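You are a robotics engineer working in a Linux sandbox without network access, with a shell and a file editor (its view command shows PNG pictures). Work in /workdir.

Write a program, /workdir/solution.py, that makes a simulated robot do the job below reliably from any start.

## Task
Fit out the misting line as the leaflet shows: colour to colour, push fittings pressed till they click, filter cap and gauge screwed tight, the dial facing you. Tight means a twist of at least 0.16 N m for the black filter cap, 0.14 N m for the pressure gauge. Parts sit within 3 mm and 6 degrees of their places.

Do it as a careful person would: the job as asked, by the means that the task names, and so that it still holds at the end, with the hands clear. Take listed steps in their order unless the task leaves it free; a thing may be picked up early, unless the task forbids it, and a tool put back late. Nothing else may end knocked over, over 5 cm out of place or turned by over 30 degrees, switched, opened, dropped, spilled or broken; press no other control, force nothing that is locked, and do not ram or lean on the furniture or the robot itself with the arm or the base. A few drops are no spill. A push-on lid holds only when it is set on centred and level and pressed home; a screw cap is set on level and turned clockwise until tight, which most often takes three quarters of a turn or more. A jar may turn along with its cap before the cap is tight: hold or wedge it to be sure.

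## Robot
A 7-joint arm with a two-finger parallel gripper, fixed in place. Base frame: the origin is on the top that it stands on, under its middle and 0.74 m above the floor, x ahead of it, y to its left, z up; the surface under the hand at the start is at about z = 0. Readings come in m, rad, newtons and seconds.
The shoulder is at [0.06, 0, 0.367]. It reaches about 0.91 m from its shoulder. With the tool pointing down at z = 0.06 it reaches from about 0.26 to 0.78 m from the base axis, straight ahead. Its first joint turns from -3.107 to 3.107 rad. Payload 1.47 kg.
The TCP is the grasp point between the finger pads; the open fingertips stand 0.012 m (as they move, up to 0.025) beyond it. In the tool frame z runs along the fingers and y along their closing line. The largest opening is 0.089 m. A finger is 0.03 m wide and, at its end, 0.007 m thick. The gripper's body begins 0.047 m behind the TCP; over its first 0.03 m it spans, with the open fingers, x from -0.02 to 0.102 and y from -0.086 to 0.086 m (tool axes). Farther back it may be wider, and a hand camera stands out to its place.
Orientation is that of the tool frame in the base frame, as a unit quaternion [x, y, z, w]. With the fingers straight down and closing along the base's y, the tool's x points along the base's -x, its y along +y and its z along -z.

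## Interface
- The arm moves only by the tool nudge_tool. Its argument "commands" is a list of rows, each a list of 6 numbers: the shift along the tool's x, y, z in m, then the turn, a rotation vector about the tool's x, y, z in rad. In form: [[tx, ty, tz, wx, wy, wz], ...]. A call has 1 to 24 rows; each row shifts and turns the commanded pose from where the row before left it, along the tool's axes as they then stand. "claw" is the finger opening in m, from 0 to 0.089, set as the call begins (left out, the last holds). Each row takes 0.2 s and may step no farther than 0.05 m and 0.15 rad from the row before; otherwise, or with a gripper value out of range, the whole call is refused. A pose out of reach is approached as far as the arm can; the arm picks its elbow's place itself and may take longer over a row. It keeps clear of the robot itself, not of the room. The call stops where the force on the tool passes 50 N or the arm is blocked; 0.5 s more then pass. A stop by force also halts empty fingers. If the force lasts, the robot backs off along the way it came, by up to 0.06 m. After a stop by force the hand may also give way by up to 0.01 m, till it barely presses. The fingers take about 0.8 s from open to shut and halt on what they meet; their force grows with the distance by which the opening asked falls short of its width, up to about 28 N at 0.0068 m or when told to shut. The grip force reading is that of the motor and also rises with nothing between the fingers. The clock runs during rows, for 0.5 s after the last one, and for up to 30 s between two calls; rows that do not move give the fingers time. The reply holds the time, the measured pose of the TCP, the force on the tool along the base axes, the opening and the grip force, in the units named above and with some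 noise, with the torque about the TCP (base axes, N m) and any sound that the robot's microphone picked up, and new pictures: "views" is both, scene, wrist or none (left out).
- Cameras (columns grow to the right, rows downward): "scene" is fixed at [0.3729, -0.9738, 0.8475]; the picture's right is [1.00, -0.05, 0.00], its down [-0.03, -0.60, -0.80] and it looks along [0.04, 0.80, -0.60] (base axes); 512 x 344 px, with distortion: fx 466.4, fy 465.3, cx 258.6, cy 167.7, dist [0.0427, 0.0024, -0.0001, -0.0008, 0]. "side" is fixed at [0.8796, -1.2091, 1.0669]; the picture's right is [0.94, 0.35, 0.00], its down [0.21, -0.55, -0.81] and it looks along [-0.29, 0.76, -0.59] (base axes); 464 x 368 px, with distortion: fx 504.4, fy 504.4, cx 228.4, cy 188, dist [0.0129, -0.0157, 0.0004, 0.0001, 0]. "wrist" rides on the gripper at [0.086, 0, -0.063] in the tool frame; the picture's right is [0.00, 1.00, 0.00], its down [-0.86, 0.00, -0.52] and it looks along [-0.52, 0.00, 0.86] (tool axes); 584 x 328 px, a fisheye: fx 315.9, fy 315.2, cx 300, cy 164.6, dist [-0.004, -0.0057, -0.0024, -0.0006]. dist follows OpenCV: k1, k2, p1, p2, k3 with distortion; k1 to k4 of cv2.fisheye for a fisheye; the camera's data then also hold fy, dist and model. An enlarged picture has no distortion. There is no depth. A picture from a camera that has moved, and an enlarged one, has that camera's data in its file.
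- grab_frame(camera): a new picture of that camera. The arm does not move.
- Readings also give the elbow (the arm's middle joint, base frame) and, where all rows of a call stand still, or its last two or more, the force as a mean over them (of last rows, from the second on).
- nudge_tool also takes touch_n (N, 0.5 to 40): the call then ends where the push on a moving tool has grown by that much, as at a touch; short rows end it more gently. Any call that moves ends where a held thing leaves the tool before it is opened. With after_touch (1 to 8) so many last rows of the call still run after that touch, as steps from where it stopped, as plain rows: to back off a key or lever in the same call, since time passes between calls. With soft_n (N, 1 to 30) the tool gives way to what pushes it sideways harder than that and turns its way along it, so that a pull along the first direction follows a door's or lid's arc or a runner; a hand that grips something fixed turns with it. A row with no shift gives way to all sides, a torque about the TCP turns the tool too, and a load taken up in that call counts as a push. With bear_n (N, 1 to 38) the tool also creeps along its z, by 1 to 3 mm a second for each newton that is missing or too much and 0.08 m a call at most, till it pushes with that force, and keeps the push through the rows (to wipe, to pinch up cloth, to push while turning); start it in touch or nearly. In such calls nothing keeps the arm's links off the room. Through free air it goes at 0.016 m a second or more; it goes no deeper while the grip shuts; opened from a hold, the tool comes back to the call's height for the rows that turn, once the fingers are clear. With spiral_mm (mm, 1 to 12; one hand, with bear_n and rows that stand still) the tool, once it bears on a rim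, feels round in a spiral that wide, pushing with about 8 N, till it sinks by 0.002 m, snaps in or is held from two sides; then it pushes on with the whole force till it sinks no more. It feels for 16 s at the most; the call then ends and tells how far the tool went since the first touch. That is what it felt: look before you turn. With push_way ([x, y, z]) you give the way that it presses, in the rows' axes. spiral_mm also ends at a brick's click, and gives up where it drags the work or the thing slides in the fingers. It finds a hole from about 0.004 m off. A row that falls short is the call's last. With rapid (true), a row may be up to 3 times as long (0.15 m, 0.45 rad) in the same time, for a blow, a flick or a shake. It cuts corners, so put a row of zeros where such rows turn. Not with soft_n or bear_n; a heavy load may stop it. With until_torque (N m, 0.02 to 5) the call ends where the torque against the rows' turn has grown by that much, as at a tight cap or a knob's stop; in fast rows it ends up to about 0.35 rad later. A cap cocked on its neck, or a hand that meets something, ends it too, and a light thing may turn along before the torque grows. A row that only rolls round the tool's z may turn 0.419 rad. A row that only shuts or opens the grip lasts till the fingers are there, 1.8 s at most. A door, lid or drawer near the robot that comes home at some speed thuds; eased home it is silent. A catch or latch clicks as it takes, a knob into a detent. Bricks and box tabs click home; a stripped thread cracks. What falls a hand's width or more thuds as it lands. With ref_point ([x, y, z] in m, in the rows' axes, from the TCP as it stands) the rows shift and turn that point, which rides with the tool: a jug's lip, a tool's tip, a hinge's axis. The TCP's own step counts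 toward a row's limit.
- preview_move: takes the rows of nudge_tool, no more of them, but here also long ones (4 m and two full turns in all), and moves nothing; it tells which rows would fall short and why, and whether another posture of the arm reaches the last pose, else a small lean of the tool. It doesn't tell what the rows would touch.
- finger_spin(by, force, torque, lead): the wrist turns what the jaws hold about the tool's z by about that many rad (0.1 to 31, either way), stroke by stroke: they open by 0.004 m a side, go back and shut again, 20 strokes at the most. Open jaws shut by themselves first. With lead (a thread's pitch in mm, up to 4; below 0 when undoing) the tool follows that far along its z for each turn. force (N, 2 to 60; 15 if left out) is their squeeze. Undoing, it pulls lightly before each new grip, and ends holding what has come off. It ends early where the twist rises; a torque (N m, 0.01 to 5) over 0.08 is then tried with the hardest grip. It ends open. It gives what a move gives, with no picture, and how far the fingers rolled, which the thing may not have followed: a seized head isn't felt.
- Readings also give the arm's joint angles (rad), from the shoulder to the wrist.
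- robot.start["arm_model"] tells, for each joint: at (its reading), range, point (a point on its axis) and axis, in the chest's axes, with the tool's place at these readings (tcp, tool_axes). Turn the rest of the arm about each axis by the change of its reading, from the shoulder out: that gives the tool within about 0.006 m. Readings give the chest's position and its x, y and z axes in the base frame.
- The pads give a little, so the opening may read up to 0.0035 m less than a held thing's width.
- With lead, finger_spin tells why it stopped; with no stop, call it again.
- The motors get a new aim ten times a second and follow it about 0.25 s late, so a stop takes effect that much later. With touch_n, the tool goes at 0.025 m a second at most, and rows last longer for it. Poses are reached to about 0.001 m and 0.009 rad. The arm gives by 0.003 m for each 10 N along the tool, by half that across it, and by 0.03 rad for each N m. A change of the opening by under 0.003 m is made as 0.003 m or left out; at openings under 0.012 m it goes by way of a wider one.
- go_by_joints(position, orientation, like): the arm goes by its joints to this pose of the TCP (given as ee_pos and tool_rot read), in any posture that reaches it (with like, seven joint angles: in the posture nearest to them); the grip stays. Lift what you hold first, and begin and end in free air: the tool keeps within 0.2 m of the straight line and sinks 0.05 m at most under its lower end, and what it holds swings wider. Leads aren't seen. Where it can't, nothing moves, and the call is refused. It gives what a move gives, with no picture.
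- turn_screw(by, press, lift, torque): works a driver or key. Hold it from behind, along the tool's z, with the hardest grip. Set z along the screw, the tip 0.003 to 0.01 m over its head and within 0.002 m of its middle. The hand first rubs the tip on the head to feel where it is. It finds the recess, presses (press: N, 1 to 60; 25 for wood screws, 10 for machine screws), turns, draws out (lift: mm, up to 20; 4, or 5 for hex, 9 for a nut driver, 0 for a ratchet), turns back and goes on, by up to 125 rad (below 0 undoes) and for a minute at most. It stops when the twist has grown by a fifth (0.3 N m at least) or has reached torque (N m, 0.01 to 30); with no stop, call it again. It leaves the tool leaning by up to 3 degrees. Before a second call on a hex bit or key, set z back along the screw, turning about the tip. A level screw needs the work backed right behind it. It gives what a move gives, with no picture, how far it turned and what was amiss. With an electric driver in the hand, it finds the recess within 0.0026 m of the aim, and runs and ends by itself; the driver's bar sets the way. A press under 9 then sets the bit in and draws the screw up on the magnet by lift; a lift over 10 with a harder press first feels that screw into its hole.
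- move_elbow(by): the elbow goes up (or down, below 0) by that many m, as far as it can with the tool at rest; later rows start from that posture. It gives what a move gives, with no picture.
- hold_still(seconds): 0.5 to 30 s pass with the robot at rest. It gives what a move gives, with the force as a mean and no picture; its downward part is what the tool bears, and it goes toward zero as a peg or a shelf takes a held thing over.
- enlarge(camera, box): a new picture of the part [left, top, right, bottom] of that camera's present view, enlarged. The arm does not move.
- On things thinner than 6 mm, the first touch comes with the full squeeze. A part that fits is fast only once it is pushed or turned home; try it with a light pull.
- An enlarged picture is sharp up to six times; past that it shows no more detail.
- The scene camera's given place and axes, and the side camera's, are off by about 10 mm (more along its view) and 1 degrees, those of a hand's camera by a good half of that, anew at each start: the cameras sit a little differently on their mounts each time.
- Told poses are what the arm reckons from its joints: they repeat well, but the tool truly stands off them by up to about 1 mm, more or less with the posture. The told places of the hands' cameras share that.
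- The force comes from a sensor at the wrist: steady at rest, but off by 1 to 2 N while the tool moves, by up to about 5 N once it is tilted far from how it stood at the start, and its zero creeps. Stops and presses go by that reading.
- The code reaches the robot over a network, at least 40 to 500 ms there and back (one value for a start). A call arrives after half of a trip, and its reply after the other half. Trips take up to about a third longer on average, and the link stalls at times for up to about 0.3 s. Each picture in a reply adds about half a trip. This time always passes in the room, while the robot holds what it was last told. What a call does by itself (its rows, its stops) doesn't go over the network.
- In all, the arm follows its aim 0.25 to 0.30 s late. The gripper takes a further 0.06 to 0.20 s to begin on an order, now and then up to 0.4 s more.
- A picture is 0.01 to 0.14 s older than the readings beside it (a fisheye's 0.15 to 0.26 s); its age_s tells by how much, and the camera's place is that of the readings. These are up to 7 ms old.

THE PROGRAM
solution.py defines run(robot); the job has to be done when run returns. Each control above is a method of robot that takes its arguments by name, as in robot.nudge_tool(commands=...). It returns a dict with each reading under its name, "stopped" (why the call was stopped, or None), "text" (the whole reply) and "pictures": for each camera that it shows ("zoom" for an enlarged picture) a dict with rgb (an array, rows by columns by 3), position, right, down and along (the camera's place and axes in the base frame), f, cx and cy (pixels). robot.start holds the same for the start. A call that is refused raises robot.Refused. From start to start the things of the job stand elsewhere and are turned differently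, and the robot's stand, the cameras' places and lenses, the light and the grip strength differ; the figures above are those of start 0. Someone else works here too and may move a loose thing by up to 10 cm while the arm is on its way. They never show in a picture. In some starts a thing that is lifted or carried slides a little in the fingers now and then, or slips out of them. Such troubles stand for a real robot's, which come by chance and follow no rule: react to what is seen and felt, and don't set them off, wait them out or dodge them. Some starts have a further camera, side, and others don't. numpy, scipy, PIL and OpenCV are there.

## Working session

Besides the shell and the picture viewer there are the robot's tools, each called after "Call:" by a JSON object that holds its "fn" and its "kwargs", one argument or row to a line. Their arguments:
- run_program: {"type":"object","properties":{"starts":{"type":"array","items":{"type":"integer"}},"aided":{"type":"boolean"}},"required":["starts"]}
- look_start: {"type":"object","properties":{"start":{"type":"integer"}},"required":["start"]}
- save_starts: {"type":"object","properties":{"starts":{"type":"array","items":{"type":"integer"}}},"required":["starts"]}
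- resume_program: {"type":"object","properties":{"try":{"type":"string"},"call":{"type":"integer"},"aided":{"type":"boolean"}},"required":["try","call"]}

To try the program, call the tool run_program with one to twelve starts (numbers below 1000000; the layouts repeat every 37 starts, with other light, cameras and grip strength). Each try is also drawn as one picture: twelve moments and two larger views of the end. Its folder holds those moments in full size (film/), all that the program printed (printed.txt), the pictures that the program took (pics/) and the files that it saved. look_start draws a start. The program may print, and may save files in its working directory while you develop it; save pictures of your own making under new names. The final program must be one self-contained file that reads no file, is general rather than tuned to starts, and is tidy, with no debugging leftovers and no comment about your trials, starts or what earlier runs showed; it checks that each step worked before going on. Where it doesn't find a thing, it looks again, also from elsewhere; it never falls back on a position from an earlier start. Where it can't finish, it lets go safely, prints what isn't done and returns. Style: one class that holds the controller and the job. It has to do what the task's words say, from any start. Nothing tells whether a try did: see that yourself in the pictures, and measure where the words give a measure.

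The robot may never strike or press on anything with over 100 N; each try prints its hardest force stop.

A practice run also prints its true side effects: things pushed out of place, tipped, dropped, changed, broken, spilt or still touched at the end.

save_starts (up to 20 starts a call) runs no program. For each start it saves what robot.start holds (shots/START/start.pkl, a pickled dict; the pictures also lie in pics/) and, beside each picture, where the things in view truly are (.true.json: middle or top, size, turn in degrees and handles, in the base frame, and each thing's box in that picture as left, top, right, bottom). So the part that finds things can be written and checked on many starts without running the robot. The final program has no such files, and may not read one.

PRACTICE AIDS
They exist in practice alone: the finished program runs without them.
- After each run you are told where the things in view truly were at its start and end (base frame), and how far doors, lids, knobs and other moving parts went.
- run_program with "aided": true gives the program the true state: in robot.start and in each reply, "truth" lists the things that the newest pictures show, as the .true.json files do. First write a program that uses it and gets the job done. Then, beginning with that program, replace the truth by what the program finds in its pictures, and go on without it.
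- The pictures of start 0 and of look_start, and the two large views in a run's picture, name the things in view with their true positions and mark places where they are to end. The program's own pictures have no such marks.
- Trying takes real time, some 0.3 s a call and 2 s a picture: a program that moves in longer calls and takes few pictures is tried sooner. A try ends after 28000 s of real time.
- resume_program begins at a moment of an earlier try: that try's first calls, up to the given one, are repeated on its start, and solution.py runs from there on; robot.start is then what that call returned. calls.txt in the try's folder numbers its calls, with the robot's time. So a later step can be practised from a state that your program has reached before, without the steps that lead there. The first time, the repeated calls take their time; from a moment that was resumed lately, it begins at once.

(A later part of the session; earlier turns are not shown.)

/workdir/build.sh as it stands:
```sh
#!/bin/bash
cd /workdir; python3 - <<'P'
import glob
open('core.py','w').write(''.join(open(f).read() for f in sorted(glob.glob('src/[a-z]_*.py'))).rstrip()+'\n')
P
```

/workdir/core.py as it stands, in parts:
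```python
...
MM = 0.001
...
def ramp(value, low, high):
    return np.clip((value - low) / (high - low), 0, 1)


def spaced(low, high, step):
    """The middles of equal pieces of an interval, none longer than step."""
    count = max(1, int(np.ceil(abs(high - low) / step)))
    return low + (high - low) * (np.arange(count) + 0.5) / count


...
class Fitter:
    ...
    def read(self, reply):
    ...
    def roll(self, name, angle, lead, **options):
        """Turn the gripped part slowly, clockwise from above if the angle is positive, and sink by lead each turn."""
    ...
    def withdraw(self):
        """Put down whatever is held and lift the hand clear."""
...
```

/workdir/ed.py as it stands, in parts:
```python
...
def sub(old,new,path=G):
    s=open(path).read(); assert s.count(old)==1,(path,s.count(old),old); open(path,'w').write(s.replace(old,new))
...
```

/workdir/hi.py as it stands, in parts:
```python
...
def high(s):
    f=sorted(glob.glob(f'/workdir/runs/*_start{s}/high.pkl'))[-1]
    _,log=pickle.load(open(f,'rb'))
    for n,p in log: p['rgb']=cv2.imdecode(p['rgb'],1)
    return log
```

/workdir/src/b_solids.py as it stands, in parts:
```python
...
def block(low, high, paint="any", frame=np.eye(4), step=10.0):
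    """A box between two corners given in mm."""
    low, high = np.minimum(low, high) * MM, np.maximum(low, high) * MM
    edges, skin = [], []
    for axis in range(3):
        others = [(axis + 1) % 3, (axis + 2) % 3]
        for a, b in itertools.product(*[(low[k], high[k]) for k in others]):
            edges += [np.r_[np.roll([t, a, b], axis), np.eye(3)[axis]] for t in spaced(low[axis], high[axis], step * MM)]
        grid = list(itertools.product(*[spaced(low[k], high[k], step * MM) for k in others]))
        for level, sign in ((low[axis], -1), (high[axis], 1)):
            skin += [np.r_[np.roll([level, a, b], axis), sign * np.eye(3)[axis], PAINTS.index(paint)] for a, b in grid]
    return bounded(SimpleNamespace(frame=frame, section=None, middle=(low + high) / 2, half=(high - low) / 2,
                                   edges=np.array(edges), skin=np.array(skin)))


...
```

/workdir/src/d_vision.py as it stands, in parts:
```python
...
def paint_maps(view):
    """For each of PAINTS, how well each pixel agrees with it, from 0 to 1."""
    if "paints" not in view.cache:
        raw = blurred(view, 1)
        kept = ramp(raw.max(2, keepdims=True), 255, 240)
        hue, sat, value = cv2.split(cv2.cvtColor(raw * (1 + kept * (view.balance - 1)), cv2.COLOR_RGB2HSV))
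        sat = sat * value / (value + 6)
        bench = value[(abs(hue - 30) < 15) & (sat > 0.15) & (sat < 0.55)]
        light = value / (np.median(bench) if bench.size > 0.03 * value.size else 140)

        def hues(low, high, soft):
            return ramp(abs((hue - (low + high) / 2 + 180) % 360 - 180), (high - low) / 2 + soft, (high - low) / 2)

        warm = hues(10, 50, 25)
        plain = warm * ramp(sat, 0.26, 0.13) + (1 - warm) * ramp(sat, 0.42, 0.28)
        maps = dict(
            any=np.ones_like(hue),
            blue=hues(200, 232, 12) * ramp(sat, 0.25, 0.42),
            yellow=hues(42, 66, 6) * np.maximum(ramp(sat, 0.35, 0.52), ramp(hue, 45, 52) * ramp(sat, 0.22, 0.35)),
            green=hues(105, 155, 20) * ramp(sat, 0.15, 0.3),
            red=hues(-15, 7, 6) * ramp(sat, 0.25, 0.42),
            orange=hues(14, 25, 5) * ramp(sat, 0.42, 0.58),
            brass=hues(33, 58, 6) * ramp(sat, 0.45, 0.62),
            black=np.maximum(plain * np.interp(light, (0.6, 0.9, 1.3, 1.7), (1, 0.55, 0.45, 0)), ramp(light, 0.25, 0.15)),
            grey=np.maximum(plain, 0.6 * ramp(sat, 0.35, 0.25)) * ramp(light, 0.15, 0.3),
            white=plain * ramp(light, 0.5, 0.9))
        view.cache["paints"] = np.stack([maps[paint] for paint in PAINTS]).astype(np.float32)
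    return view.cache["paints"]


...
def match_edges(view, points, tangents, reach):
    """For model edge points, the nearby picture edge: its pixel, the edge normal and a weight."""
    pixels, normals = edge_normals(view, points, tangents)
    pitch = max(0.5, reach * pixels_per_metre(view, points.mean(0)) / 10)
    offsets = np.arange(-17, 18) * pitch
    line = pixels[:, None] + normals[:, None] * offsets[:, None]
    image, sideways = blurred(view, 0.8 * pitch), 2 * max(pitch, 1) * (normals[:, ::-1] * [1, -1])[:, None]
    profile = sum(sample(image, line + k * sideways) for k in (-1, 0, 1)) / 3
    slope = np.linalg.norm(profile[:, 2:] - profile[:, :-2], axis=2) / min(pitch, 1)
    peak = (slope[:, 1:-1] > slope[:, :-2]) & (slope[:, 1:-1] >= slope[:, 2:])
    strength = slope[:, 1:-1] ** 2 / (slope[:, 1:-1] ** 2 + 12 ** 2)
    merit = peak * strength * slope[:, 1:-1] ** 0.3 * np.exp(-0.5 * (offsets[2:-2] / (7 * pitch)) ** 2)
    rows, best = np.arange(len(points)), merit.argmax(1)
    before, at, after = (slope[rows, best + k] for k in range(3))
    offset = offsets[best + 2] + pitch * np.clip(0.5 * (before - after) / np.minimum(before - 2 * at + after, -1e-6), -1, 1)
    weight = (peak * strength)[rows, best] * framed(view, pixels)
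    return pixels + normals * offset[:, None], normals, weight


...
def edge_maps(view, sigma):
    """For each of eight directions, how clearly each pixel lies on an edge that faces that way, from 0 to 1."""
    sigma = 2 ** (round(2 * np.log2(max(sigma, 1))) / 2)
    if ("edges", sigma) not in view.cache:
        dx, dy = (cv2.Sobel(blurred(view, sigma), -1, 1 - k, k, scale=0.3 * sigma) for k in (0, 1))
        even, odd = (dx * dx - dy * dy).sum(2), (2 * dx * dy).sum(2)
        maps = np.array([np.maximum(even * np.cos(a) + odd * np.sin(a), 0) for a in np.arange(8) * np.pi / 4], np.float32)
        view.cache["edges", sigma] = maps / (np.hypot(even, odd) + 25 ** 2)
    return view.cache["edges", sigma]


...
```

```bash
cd /workdir && sed -n 481,970p src/g_fitter.py
```

```text
            del self.places[name]
        if name not in self.places or differ(before, self.places[name], 0.012, 0.25):
            raise RuntimeError("it is not where it was")
        frame = self.places[name] @ relative
        self.tried_grasps.append(grasp.family)
        if hand_gaps(frame[None], grasp.opening, self.things(name))[0] < 0:
            raise RuntimeError("there is no room for the fingers")
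        self.settle(shift(0, 0, 0.03) @ frame, MM, touch_n=6)
        self.settle(frame, 0.5 * MM, touch_n=6)
        self.claw(0)
        del self.places[name]
        if abs(self.opening - grasp.width) > 4 * MM:
            self.claw(grasp.opening)
            raise RuntimeError("the grip has failed")
        self.held = SimpleNamespace(name=name, frame=inverse(relative), width=self.opening, opening=grasp.opening,
                                    misses=0, drift=np.zeros(3))
        if self.rise(0.03, touch_n=15):
            raise RuntimeError("it is caught")
        self.inspect()

    def inspect(self):
        """Measure how the held part sits in the fingers. Returns whether it has shifted much."""
        held, fits = self.held, []
        half = np.hypot(length_of(held.name) / 2, SHAPES[held.name][-1].half[:2].max()) + 0.01
        view = self.zoom(centre_of(held.name, self.tool @ held.frame), half)
        pinch, before = (finger_tip(held.width) - 8 * MM) * UP, held.frame
        for swings, radius in (([0], 3 * MM), (np.arange(-1.5, 1.6, 0.12), 0.015)):
            if view and not any(fit.support > 0.65 for fit in fits):
                guesses = [view.tool @ about(pinch, swing * NORTH) @ before for swing in swings]
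                fits.append(best_fit(SHAPES[held.name], guesses, view, self.screens(view), radius, PINCHED, view.tool))
        fit = max(fits, key=lambda fit: fit.rank, default=None)
        if fit and (fit.merit > 0.5 or fit.support > 0.6):
            held.frame = like(held.name, inverse(view.tool) @ fit.frame, before)
        return differ(before, held.frame, 4 * MM, 0.12)

    def grasp(self):
        held = self.held
        return SimpleNamespace(frame=inverse(held.frame), width=held.width, opening=held.opening, family=0)

    def bring(self, table, hover):
        """Carry the held part to above the best pose of a table. Returns that pose, or None if there is none."""
        p = table.best(0)[1]
        if p is not None:
            self.travel(shift(0, 0, hover) @ table.frames[0, p], table.joints[0, p])
            return table.frames[0, p] @ self.held.frame

    def let_go(self):
        held, self.held = self.held, None
        self.places[held.name] = self.tool @ held.frame
        self.claw(held.opening)
        self.rise(0.04, touch_n=8)

    def put_down(self, poses):
        """Set the held part down gently in the best of poses, or else let go of it just above the bench."""
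        held = self.held
        anyhow = [aimed(-UP, heading(angle), poses[0][0][:3, 3]) @ held.frame for angle in spaced(0, 2 * np.pi, 0.6)]
        anyhow = [(shift(0, 0, -lowest(held.name, frame)) @ frame, 0) for frame in anyhow]
        for choice, height in ((poses, 0), (poses, 5), (poses, 12), (anyhow, 0), (anyhow, 10), (anyhow, 25)):
            raised = [(shift(0, 0, height * MM) @ frame, cost) for frame, cost in choice]
            goal = self.bring(self.bench_table(held.name, [self.grasp()], raised), HOVER)
            if goal is not None:
                if self.inspect():
                    raise RuntimeError("it has shifted in the fingers")
                self.settle(shift(0, 0, 6 * MM) @ goal @ inverse(held.frame), MM, touch_n=5)
                for _ in range(5):
                    if self.rise(-1.5 * MM, touch_n=2):
                        break
                return self.let_go()
        raise RuntimeError("there is no place to put it down")

    def lay_over(self, name):
        self.put_down(self.layovers(name, self.line_table(name, grasps_of(name))))

    def sight_base(self, name):
        """How far the part's base stands from its noted place as the hand now reckons, measured from two sides."""
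        base = PARTS[name].base
        shape, frame, others = SHAPES[base], self.places[base], self.things(base)
        points, spot = carry(frame, hull_points(shape)), top_of(base, frame)
        points = points[points[:, 2] > spot[2] - 0.012][::4]
        options, sights = [], []
        for offset in [np.zeros(3)] + [0.025 * heading(angle) for angle in spaced(0, 2 * np.pi, 0.8)]:
            tool = shift(offset) @ self.tool
            lens, load = self.lens_at(tool), placed(SHAPES[name], tool @ self.held.frame)
            screens = others + load + placed(hand_shape(round(self.held.width / MM)), tool)[:-2]
            shown = in_sight(points, lens.frame[:3, 3], screens) & framed(lens, project(lens, points), 10)
            joints, miss = moved_joints(self.joints, tool[None])
            if not offset.any() or (miss[0] < 1e-3 and self.gaps(joints, self.things())[0] > 6 * MM):
                options.append((shown.mean(), unit(lens.frame[:3, 3] - spot), tool))
        pair = max(itertools.combinations(options, 2), default=options,
                   key=lambda two: np.sqrt(two[0][0] * two[1][0]) * (0.3 + angle_between(two[0][1], two[1][1])))
        for _, _, tool in pair:
            self.settle(tool, 3 * MM)
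            view = self.zoom(spot - 5 * MM * UP, shape[0].half[0] + 0.012)
            if view:
                screens = others + placed(SHAPES[name], view.tool @ self.held.frame) + view.hand
                fit = best_fit(shape, [frame], view, screens, 4 * MM, UPRIGHT, np.eye(4))
                if fit.merit > 0.5:
                    frame, sights = fit.frame, sights + [(view, screens)]
        if len(sights) > 1:
            frame, _ = refine(shape, frame, sights, UPRIGHT)
        return top_of(base, frame) - spot

    def present(self, name):
        """Hold the part true just over its base. Returns False if the grip doesn't allow that."""
        part, held = PARTS[name], self.held
        goal = self.bring(self.line_table(name, [self.grasp()], 2.5 * MM), part.travel - part.rest + 0.018)
        if goal is None:
            return False
        held.drift = self.sight_base(name)
        entry = pose(goal[:3, :3], self.seat(name, part.travel)[:3, 3] + held.drift)
        for height, look in ((18, False), (11, True), (7, True), (4, False), (1.5, False)):
            if look and self.inspect():
                raise RuntimeError("it has shifted in the fingers")
            self.approach(shift(0, 0, height * MM) @ entry @ inverse(held.frame), held.frame[:3, 3], touch_n=5)
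        return True

    # ------------------------------------------------------------ fitting

    def proud(self, name):
        """How far a part, held or standing on its base, is above its seat."""
        frame = shift(-self.held.drift) @ self.tool @ self.held.frame if self.held else self.places[name]
        return frame[2, 3] - self.seat(name)[2, 3]

    def tare(self):
        """Note what the wrist reads with no load."""
        self.nudge([STILL] * 2)
        self.idle = self.wrench

    def push(self, most, depth):
        """Push straight down until a click, a force of most or that depth; then ease off.

        The hand gives way sideways so that a part can centre itself, but steers back when a tall stack leans over.
        """
        clicks, deepest, free = self.clicks, self.tool[2, 3] - depth, 3
        axis, steered = self.tool[:2, 3], np.zeros(2)
        for _ in range(60):
            force = (self.wrench - self.idle)[:3]
            if force[2] > most or self.clicks > clicks or self.tool[2, 3] < deepest + MM:
                break
            if force[2] < 6:
                axis, steered = self.tool[:2, 3], np.zeros(2)
            free = free + 1 if np.linalg.norm(force) < 1.2 else 0
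            if free > 3:
                self.rise(deepest - self.tool[2, 3], pace=1.5 * MM, touch_n=2)
                free = 0
            else:
                sideways = 0.15 * force[:2] + 0.6 * (axis - self.tool[:2, 3]) / MM
                steered = np.zeros(2) if self.step(np.r_[sideways, -1]) else steered + sideways
        height = self.tool[2, 3]
        self.ease(np.r_[-0.6 * steered, 0])
        return height

    def ease(self, millimetres=0):
        """Give way until the hand barely pushes or pulls, and shift it by that much besides."""
        self.nudge([STILL] * 2)
        self.step((self.wrench - self.idle)[:3] * [0.15, 0.15, 0.28] + millimetres)

    def step(self, millimetres):
        """Shift the hand's aim along the base axes and wait for a steady force. Returns why it stopped, if it did."""
        return self.nudge([np.r_[MM * millimetres @ self.tool[:3, :3], 0, 0, 0], STILL, STILL])

    def set_in(self, name):
        """Start the held part on its base and let go of it. After two misses it is put down for a new grip.

        It counts as started once it has clicked, has sunk far enough or withstands a light pull.
        """
        part, held = PARTS[name], self.held
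        if held.misses > 1 or not self.present(name):
            self.lay_over(name)
            raise RuntimeError("it needs a new grip")
        held.misses, self.clicks = held.misses + 1, 0
        deep = part.rest + 2.5 * MM
        started = part.travel - 3.2 * MM if part.snaps else deep
        self.tare()
        self.push(7, self.proud(name) + 3 * MM)
        if self.proud(name) > started + 1.2 * MM * part.snaps:
            self.nudge([STILL] * 3, bear_n=9, spiral_mm=2, push_way=floats(-self.tool[2, :3]))
            self.ease()
        for force, enough in ((19, deep), (27, started)):
            if part.snaps and not self.clicks and self.proud(name) > enough:
                self.push(force, self.proud(name) - part.rest + MM)
                self.inspect()
        proud, upright = self.proud(name), (self.tool @ held.frame)[2, 2] > 0.985
        if not self.clicks and not (upright and -2.5 * MM < proud < started):
            if not self.rise(part.travel + 0.015, touch_n=10):
                raise RuntimeError("it doesn't go in")
            self.ease()
            proud = np.clip(proud, 0, part.travel)
        self.let_go()
        self.note_seated(name, proud)
        self.fitted.append(name)

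    def found_on_base(self, name):
        """Look whether a lost part has ended up on its base, and note it if so."""
        seat = self.seat(name, PARTS[name].rest)
        if self.look_at(top_of(name, seat), 0.24, 0.6):
            view = self.zoom(centre_of(name, seat), length_of(name) / 2 + 0.015)
            fit = best_fit(SHAPES[name], [guess for guess, _ in spun(seat)], view, self.screens(view), 6 * MM,
                           STANDING, np.eye(4))
            if fit.merit > 0.6:
                self.places[name] = fit.frame
                self.note_seated(name, self.proud(name))
                self.fitted.append(name)
        return name in self.fitted

    def note_seated(self, name, proud):
        self.places[name] = aimed(UP, self.places[name][:3, 0], self.seat(name, proud)[:3, 3])

    def over(self, name, height, x_axis):
        """The pose of the hand pointing down along a part's axis, at a height over its seat."""
        return aimed(-UP, x_axis, self.seat(name, height)[:3, 3])

    def turning_ranges(self, name, joints):
        """For each row of joint angles, how far the open hand turns freely round a part: back and clockwise.

        The arm shares a turn out among its joints, so the posture is followed step by step.
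        """
        things, rows = self.things(name, PARTS[name].base), np.repeat(joints, 2, 0)
        frames, steps, rooms = tool_frames(rows), np.tile([-0.15, 0.15], len(joints)), []
        for _ in range(40):
            rooms.append(np.min([hand_gaps(frames, WIDE, things + STAND[:1], 2 * MM), arm_gaps(rows, things) - 0.01,
                                 hand_gaps(frames, WIDE, STAND[1:] + POST, 0.03) - 0.02,
                                 0.1 * (joint_margins(rows).min(1) - 0.12)], axis=0))
            frames = frames @ np.array([turn(step * UP) for step in steps])
            rows = solve_joints(frames, rows, 2, 0)[0]
        free = np.logical_and.accumulate((np.array(rooms[1:]) > 0) | (np.diff(rooms, axis=0) > 0))
        return (steps * free.sum(0)).reshape(-1, 2)

    def turning_range(self, name):
        """The same from where the hand is, and well within what the robot says that its joints allow."""
        back, on = self.turning_ranges(name, self.joints[None])[0]
        return np.array([min(max(back, self.allowed[1] + 0.3), 0), max(min(on, self.allowed[0] - 0.3), 0)])

    def hover(self, name, height, opening, angles, costs=0):
        """Bring the hand over a part on its base, turned to the best of angles; an open hand needs room to turn."""
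        frames = np.array([self.over(name, height, heading(angle)) for angle in angles])
        things = self.things(name, PARTS[name].base)
        joints, cost = postures(frames, things, self.joints, 0.04)
        gaps = hand_gaps(frames, opening, things + STAND, 0.03)
        cost += np.where(gaps > 0, 3 * ramp(gaps, 0.03, 0) + costs, np.inf)
        if np.isinf(cost.min()):
            raise RuntimeError("the hand can't get over it")
        if opening:
            usable, ranges = np.isfinite(cost), self.turning_ranges(name, joints[np.isfinite(cost)])
            cost[usable] += 4 * ramp(np.ptp(ranges, axis=1), 4, 1) ** 2 + 2 * ramp(abs(ranges).min(1), 0.4, 0)
        self.travel(shift(0, 0, 0.04) @ frames[cost.argmin()], joints[cost.argmin()])
        self.claw(opening)
        self.settle(frames[cost.argmin()], touch_n=6)

    def press(self, name, most):
        """Press on a part with the shut fingertips, and note how high it stands then."""
        home, gap = length_of(name) + finger_tip(0), max(self.proud(name), 0) + 4 * MM
        self.hover(name, home + gap, 0, spaced(0, 2 * np.pi, 0.4))
        self.tare()
        proud = self.push(most, gap + 6 * MM) - self.seat(name, home)[2, 3]
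        self.note_seated(name, proud)
        self.rise(0.02)
        if proud < -4 * MM:
            self.lose(name, "it has come off its base")

    def grip_height(self, name):
        return np.clip(self.proud(name), 0, PARTS[name].rest) + middle_of(name)[2] + 0.015

    def grip(self, name):
        """Shut the fingers on the cap or the gauge from above."""
        self.settle(self.over(name, self.grip_height(name), self.tool[:3, 0]), touch_n=6)
        self.tare()
        self.claw(0)
        if self.opening < 0.014:
            self.lose(name, "it has come off its base")

    def regrip(self, name, way):
        """Open the fingers, wind back and grip again for a stroke clockwise (way 1) or the other way (way -1).

        The gauge's rim is gripped only to bring its faces within reach.
        """
        first, last = way * self.turning_range(name)[::way]
        if name == "gauge":
            lead = (way * (bearing(self.tool[:3, 0]) - bearing(self.places[name][:3, 1])) - first) % np.pi
            if last - first - lead > 0.4 or lead < np.pi / 2:
                first += lead
            else:
                first += lead - np.pi / 2
                last = min(last, first + np.pi - lead + 0.2)
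        if last - first < 0.15:
            raise RuntimeError("the hand has no room to turn")
        count = int(abs(first) / 0.4) + 1
        self.claw(WIDE)
        self.nudge([[0, 0, 0, 0, 0, way * first / count]] * count + [STILL])
        self.grip(name)
        self.stroke = min(last - first, abs(self.turning_range(name)[::way][1]))

    def roll(self, name, angle, lead, **options):
        """Turn the gripped part slowly, clockwise from above if the angle is positive, and sink by lead each turn."""
        count, before = int(abs(angle) / 0.1) + 1, self.tool
        row = np.array([0, 0, lead / (2 * np.pi), 0, 0, 1])
        stopped = self.nudge([row * angle / count] * count + [STILL] * 2, **options)
        turned = wrap(bearing(before[:3, 0]) - bearing(self.tool[:3, 0]))
        self.places[name] = self.places[name] @ screw(-row * turned)
        self.stroke = 0 if self.short else self.stroke - abs(turned)
        return stopped

    def askew(self):
        """By how much the gauge has to turn clockwise for its dial to face the front."""
        return wrap(bearing(self.places["gauge"][:3, 0]) - bearing(self.line[:3, 1]))

    def sight_dial(self):
        """Hover over the gauge with the camera on its face or back, and note which way it is turned."""
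        slants = np.tile([0, -0.25, 0.25, -0.5, 0.5], 2)
        for _ in range(3):
            frame = self.places["gauge"]
            angles = bearing(frame[:3, 0]) + np.repeat([0, np.pi], 5) + slants
            self.hover("gauge", self.grip_height("gauge"), WIDE, angles, 8 * abs(slants))
            view = self.zoom(carry(frame, middle_of("gauge")), 0.036)
            fit = best_fit(SHAPES["gauge"], [guess for guess, _ in spun(frame)], view, self.screens(view, "gauge"),
                           3 * MM, STANDING, np.eye(4))
            found = fit.frame if fit.merit > 0.4 else frame
            back = found[:3, 0] * np.sign(found[:3, 0] @ self.tool[:3, 0])
            self.places["gauge"] = aimed(UP, -back if dial_marks(view, found) > 0.04 else back, frame[:3, 3])
            if abs(back @ frame[:3, 0]) > 0.9:
                return

    def loosen(self, name):
        """Grip a started part and turn it back, pulling lightly, until its thread lets it be lifted a little."""
        self.regrip(name, -1)
        for count in range(1, 50):
            if not self.rise(4 * MM, touch_n=6):
                return self.note_seated(name, PARTS[name].rest)
            if self.stroke < 0.1:
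                self.regrip(name, -1)
            self.step(1.2 * UP)
            self.roll(name, -min(0.2 * count, self.stroke, 2), PARTS[name].lead, until_torque=0.2)
        raise RuntimeError("its thread doesn't let go")

    def restart(self, name):
        """Press the lifted part down until its thread catches, and go on to a first stroke with the same grip."""
        self.tare()
        self.push(7, 0.012)
        self.stroke = min(self.turning_range(name)[1], np.pi / 2)

    def face_dial(self):
        """The gauge comes tight as it stood when its thread caught, so lift it, turn it to the front and set it in."""
        for _ in range(7):
            self.loosen("gauge")
            error = wrap(bearing(self.tool[:3, 0]) - bearing(self.places["gauge"][:3, 0]))
            self.places["gauge"] = self.places["gauge"] @ turn(wrap(4 * error) / 4 * UP)
            for _ in range(4):
                low, high = self.turning_range("gauge")
                angle = self.askew() - self.dial_allowance
                if abs(angle) < 0.02 or (angle < 0 or angle > high + 0.1) and low > -0.05:
                    break
                self.roll("gauge", np.clip(angle - 2 * np.pi * (angle > high + 0.1), max(low, -2), 2), 0)
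            self.restart("gauge")
            if abs(self.askew() - self.dial_allowance) < 0.03:
                return
        raise RuntimeError("the dial can't be turned to the front")

    def screw_in(self, name):
        """Screw a started part in, stroke by stroke, and tighten it in small steps. A second go begins afresh."""
        if name == "gauge":
            self.sight_dial()
        else:
            self.hover(name, self.grip_height(name), WIDE, spaced(0, 2 * np.pi, 0.53))
        try:
            self.stroke = 0
            if name == "gauge":
                self.face_dial()
            elif self.wound:
                self.loosen(name)
                self.restart(name)
            self.wound, torque, careful, snug = False, 0, 0, 0
            for _ in range(250):
                if torque > TIGHT or snug > 25 or self.proud(name) < -3 * PARTS[name].lead:
                    break
                if self.stroke < 0.1:
                    self.regrip(name, 1)
                if careful > 0:
                    stopped = self.roll(name, 0.04 if torque < 0.2 else 0.015, PARTS[name].lead)
                else:
                    stopped = self.roll(name, min(self.stroke, 2), PARTS[name].lead, until_torque=0.1)
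                torque = (self.wrench - self.idle)[5]
                careful, snug = 4 if stopped or torque > 0.06 else careful - 1, snug + (torque > 0.2)
            self.wound = True
            if torque < 0.2:
                raise RuntimeError("it doesn't come tight")
        finally:
            self.claw(WIDE)
            self.rise(0.04)

    def fasten(self, name):
        """Make a started part fast, and check that it is home."""
        part = PARTS[name]
        if part.lead:
            self.screw_in(name)
        self.press(name, 44 if part.snaps and not self.clicks else 6)
        if self.proud(name) > 2.2 * MM or (part.snaps and not self.clicks):
            raise RuntimeError("it isn't home")
        self.note_seated(name, 0)
        if name == "gauge":
            self.sight_dial()
            if abs(self.askew()) > 0.08:
                self.dial_allowance -= self.askew() * (abs(self.askew()) < 0.25)
                raise RuntimeError("its dial doesn't face the front")

    def advance(self, name):
        """Take a part one stage nearer to its place. Returns True once it is fast."""
        if name in self.fitted:
            self.fasten(name)
            return True
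        if self.held:
            self.set_in(name)
        else:
            self.fetch(name)

    def set_aside(self, name):
        """Take a part one stage out of a nook that the work would close. Returns True once it lies free."""
        if self.held:
            self.lay_over(name)
        elif self.boxed_in(name):
            self.fetch(name, direct=False)
        else:
            return True

    def persist(self, stage, name, patience):
        """Repeat a stage until it is through, or too many mishaps have come. A lost part is looked for."""
        self.last_seen, self.mishaps, self.tried_grasps, self.wound = None, 0, [], False
        for _ in range(4 * patience):
            try:
                if self.held or name in self.places:
                    if stage(name):
                        return True
                elif not self.search([name], self.last_seen) and not self.found_on_base(name):
                    raise RuntimeError("it is not to be seen")
            except (RuntimeError, self.robot.Refused) as mishap:
                print(f"{name}: {mishap}")
                self.mishaps += 1
                if self.mishaps >= patience:
                    break
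        self.withdraw()
        return False

    def take_stock(self):
        """Find the line, calibrate the camera on it and look for the parts. Returns whether the line was found."""
        for _ in range(3):
            try:
                self.survey()
                self.calibrate()
            except (RuntimeError, self.robot.Refused) as mishap:
                print(mishap)
                continue
            self.search(list(PARTS))
            self.unseen = []
            return True
        return False

    def withdraw(self):
        """Put down whatever is held and lift the hand clear."""
        with suppress(RuntimeError, self.robot.Refused):
            if self.held:
                name = self.held.name
                self.put_down([twin for rest in self.resting_places(name) for twin in twins(name, rest)])
        with suppress(RuntimeError, self.robot.Refused):
            if self.held:
                self.rise(-self.tool[2, 3], pace=2 * MM, touch_n=3)
                self.let_go()
            self.rise(0.1, touch_n=10)

    def work(self):
        """Fit the parts in their order, and say how far that went."""
        left = list(PARTS)
        try:
            if self.take_stock():
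                for name in left[1:]:
                    if name in self.places:
                        self.persist(self.set_aside, name, 4)
                while left and self.persist(self.advance, left[0], 12):
                    left.pop(0)
        finally:
            print("Not fitted: " + ", ".join(left) if left else "The misting line is fitted out.")
            self.withdraw()


def run(robot):
    Fitter(robot).work()
```

```bash
cd /workdir && awk 'length>120{print FILENAME": "FNR": "length}' src/*.py; python3 - <<'P'
import re,ast
src=open('/workdir/core.py').read()
t=ast.parse(src)
names=[]
for n in ast.walk(t):
    if isinstance(n,(ast.FunctionDef,ast.ClassDef)): names.append(n.name)
for n in t.body:
    if isinstance(n,ast.Assign):
        for x in ast.walk(n.targets[0]):
            if isinstance(x,ast.Name): names.append(x.id)
for n in names:
    c=len(re.findall(r'\b'+n+r'\b',src))
    if c<2: print('unused',n)
for a in set(re.findall(r'self\.(\w+)',src)):
    c=len(re.findall(r'self\.'+a+r'\b',src))
    if c<2 and ('def '+a) not in src: print('attr',a,c)
P
python3 -m pyflakes core.py 2>&1 | head; cat ed.py; cat sm.py; nproc; free -g; ls runs/035_start5 | head -30
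```

```text
src/b_solids.py: 47: 121
src/d_vision.py: 95: 122
src/d_vision.py: 122: 124
src/d_vision.py: 181: 122
unused __init__
python3.13: No module named pyflakes
G='src/g_fitter.py'
def sub(old,new,path=G):
    s=open(path).read(); assert s.count(old)==1,(path,s.count(old),old); open(path,'w').write(s.replace(old,new))
def between(a,b,new,path=G):
    s=open(path).read(); i=s.index(a); j=s.index(b,i) if b else len(s); open(path,'w').write(s[:i]+new+s[j:])
"""summary of a run: sm.py run [starts]"""
import sys,glob,re
for p in sorted(glob.glob('/workdir/runs/%s_start*/log.txt'%sys.argv[1].zfill(3))):
    s=p.split('start')[1].split('/')[0]
    if len(sys.argv)>2 and s not in sys.argv[2:]: continue
    out=[];last=None;cur=''
    for l in open(p):
        l=l.strip()
        if l.startswith('> fit '): cur=l[6:]; ev=[]; out.append((cur,ev))
        elif not out: continue
        elif l.startswith('! '):
            m=l.split(' ',2)[2]
            if m!=last: ev.append('!'+m[:28])
            last=m; continue
        elif re.match(r'> (pick|put_down|sweep|search|loosen|found_on_base)',l): ev.append(l.split()[1][:4])
        elif 'spiral_mm' in l: ev.append('spi')
        elif re.match('> push (19|27)',l): ev.append('p'+l[7:9])
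        elif 'thud' in l: ev.append('THUD')
        elif 'crack' in l: ev.append('CRACK')
        elif l.startswith('RESULT') and 'False' in l: ev.append('FAILED')
        if l.startswith('>'): last=None
    print(s,'; '.join('%s: %s'%(c,' '.join(e)) for c,e in out if e not in(['pick'],[])))
2
               total        used        free      shared  buff/cache   available
Mem:               3           0           2           0           1           3
Swap:              0           0           0
calls.txt
ck_aside.pkl
ck_blue_nozzle.pkl
ck_blue_riser.pkl
ck_blue_valve.pkl
ck_bung.pkl
ck_cap.pkl
ck_gauge.pkl
ck_green_nozzle.pkl
ck_green_riser.pkl
ck_green_valve.pkl
ck_knob.pkl
ck_screen.pkl
ck_yellow_nozzle.pkl
ck_yellow_riser.pkl
ck_yellow_valve.pkl
film.png
fit_0045_001_blue_port.jpg
fit_0045_002_yellow_port.jpg
fit_0045_003_green_port.jpg
fit_0045_004_brass_port.jpg
fit_0045_005_blue_port.jpg
fit_0045_006_yellow_port.jpg
fit_0045_007_yellow_port.jpg
fit_0045_008_green_port.jpg
fit_0045_009_grey_port.jpg
fit_0045_010_bowl.jpg
fit_0045_011_tap.jpg
fit_0045_012_brass_port.jpg
fit_0045_013_brass_port.jpg
```

```bash
cd /workdir && cp -r src src_035 && python3 - <<'P'
from ed import *
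sub("""            edges += [np.r_[np.roll([t, a, b], axis), np.eye(3)[axis]] for t in spaced(low[axis], high[axis], step * MM)]
""","""            edges += [np.r_[np.roll([t, a, b], axis), np.eye(3)[axis]]
                      for t in spaced(low[axis], high[axis], step * MM)]
""",'src/b_solids.py')
sub("""            black=np.maximum(plain * np.interp(light, (0.6, 0.9, 1.3, 1.7), (1, 0.55, 0.45, 0)), ramp(light, 0.25, 0.15)),
""","""            black=np.maximum(plain * np.interp(light, (0.6, 0.9, 1.3, 1.7), (1, 0.55, 0.45, 0)),
                             ramp(light, 0.25, 0.15)),
""",'src/d_vision.py')
sub("""    offset = offsets[best + 2] + pitch * np.clip(0.5 * (before - after) / np.minimum(before - 2 * at + after, -1e-6), -1, 1)
""","""    crest = np.clip(0.5 * (before - after) / np.minimum(before - 2 * at + after, -1e-6), -1, 1)
    offset = offsets[best + 2] + pitch * crest
""",'src/d_vision.py')
sub("""        maps = np.array([np.maximum(even * np.cos(a) + odd * np.sin(a), 0) for a in np.arange(8) * np.pi / 4], np.float32)
        view.cache["edges", sigma] = maps / (np.hypot(even, odd) + 25 ** 2)
""","""        maps = [np.maximum(even * np.cos(a) + odd * np.sin(a), 0) for a in np.arange(8) * np.pi / 4]
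        view.cache["edges", sigma] = np.array(maps, np.float32) / (np.hypot(even, odd) + 25 ** 2)
""",'src/d_vision.py')
sub("""        finally:
            print("Not fitted: " + ", ".join(left) if left else "The misting line is fitted out.")
            self.withdraw()
""","""        except Exception as fault:
            print(f"Stopped by a fault: {fault!r}")
        print("Not fitted: " + ", ".join(left) if left else "The misting line is fitted out.")
        self.withdraw()
""")
P
./build.sh; awk 'length>120' core.py; cp core.py solution.py; python3 -c "import solution"; head -20 runs/035_start5/calls.txt; grep -n -i -E "start|trial|run |debug" solution.py | head -40; df -h /workdir | tail -1
```

```text
1 1.3 s nudge_tool
2 3.1 s go_by_joints
3 4.9 s go_by_joints
4 6.7 s go_by_joints
5 7.8 s nudge_tool
6 8.0 s grab_frame
7 10.5 s go_by_joints
8 12.4 s nudge_tool
9 12.6 s grab_frame
10 14.1 s go_by_joints
11 15.2 s nudge_tool
12 15.4 s grab_frame
13 18.1 s go_by_joints
14 19.9 s go_by_joints
15 21.7 s go_by_joints
16 22.9 s nudge_tool
17 23.1 s enlarge
18 24.7 s go_by_joints
19 26.3 s go_by_joints
20 27.9 s go_by_joints
140:            run = section[i + 1] - section[i]
390:        run = (last - first) * np.sign(last - first)[0]
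888:    """Joint angles that bring the tool to frames, starting from joints, and what each misses by."""
1144:        self.read(robot.start)
1146:        self.lens = make_view(robot.start["pictures"]["wrist"])
1177:        self.short = any(key.startswith("out of reach") for key in reply)
1242:        """Postures between which the joints can run evenly with nothing in the way."""
1752:        """Start the held part on its base and let go of it. After two misses it is put down for a new grip.
1754:        It counts as started once it has clicked, has sunk far enough or withstands a light pull.
1762:        started = part.travel - 3.2 * MM if part.snaps else deep
1765:        if self.proud(name) > started + 1.2 * MM * part.snaps:
1768:        for force, enough in ((19, deep), (27, started)):
1773:        if not self.clicks and not (upright and -2.5 * MM < proud < started):
1913:        """Grip a started part and turn it back, pulling lightly, until its thread lets it be lifted a little."""
1924:    def restart(self, name):
1942:            self.restart("gauge")
1948:        """Screw a started part in, stroke by stroke, and tighten it in small steps. A second go begins afresh."""
1959:                self.restart(name)
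1980:        """Make a started part fast, and check that it is home."""
/dev/vda        252G  4.9G   77G   6% /
```

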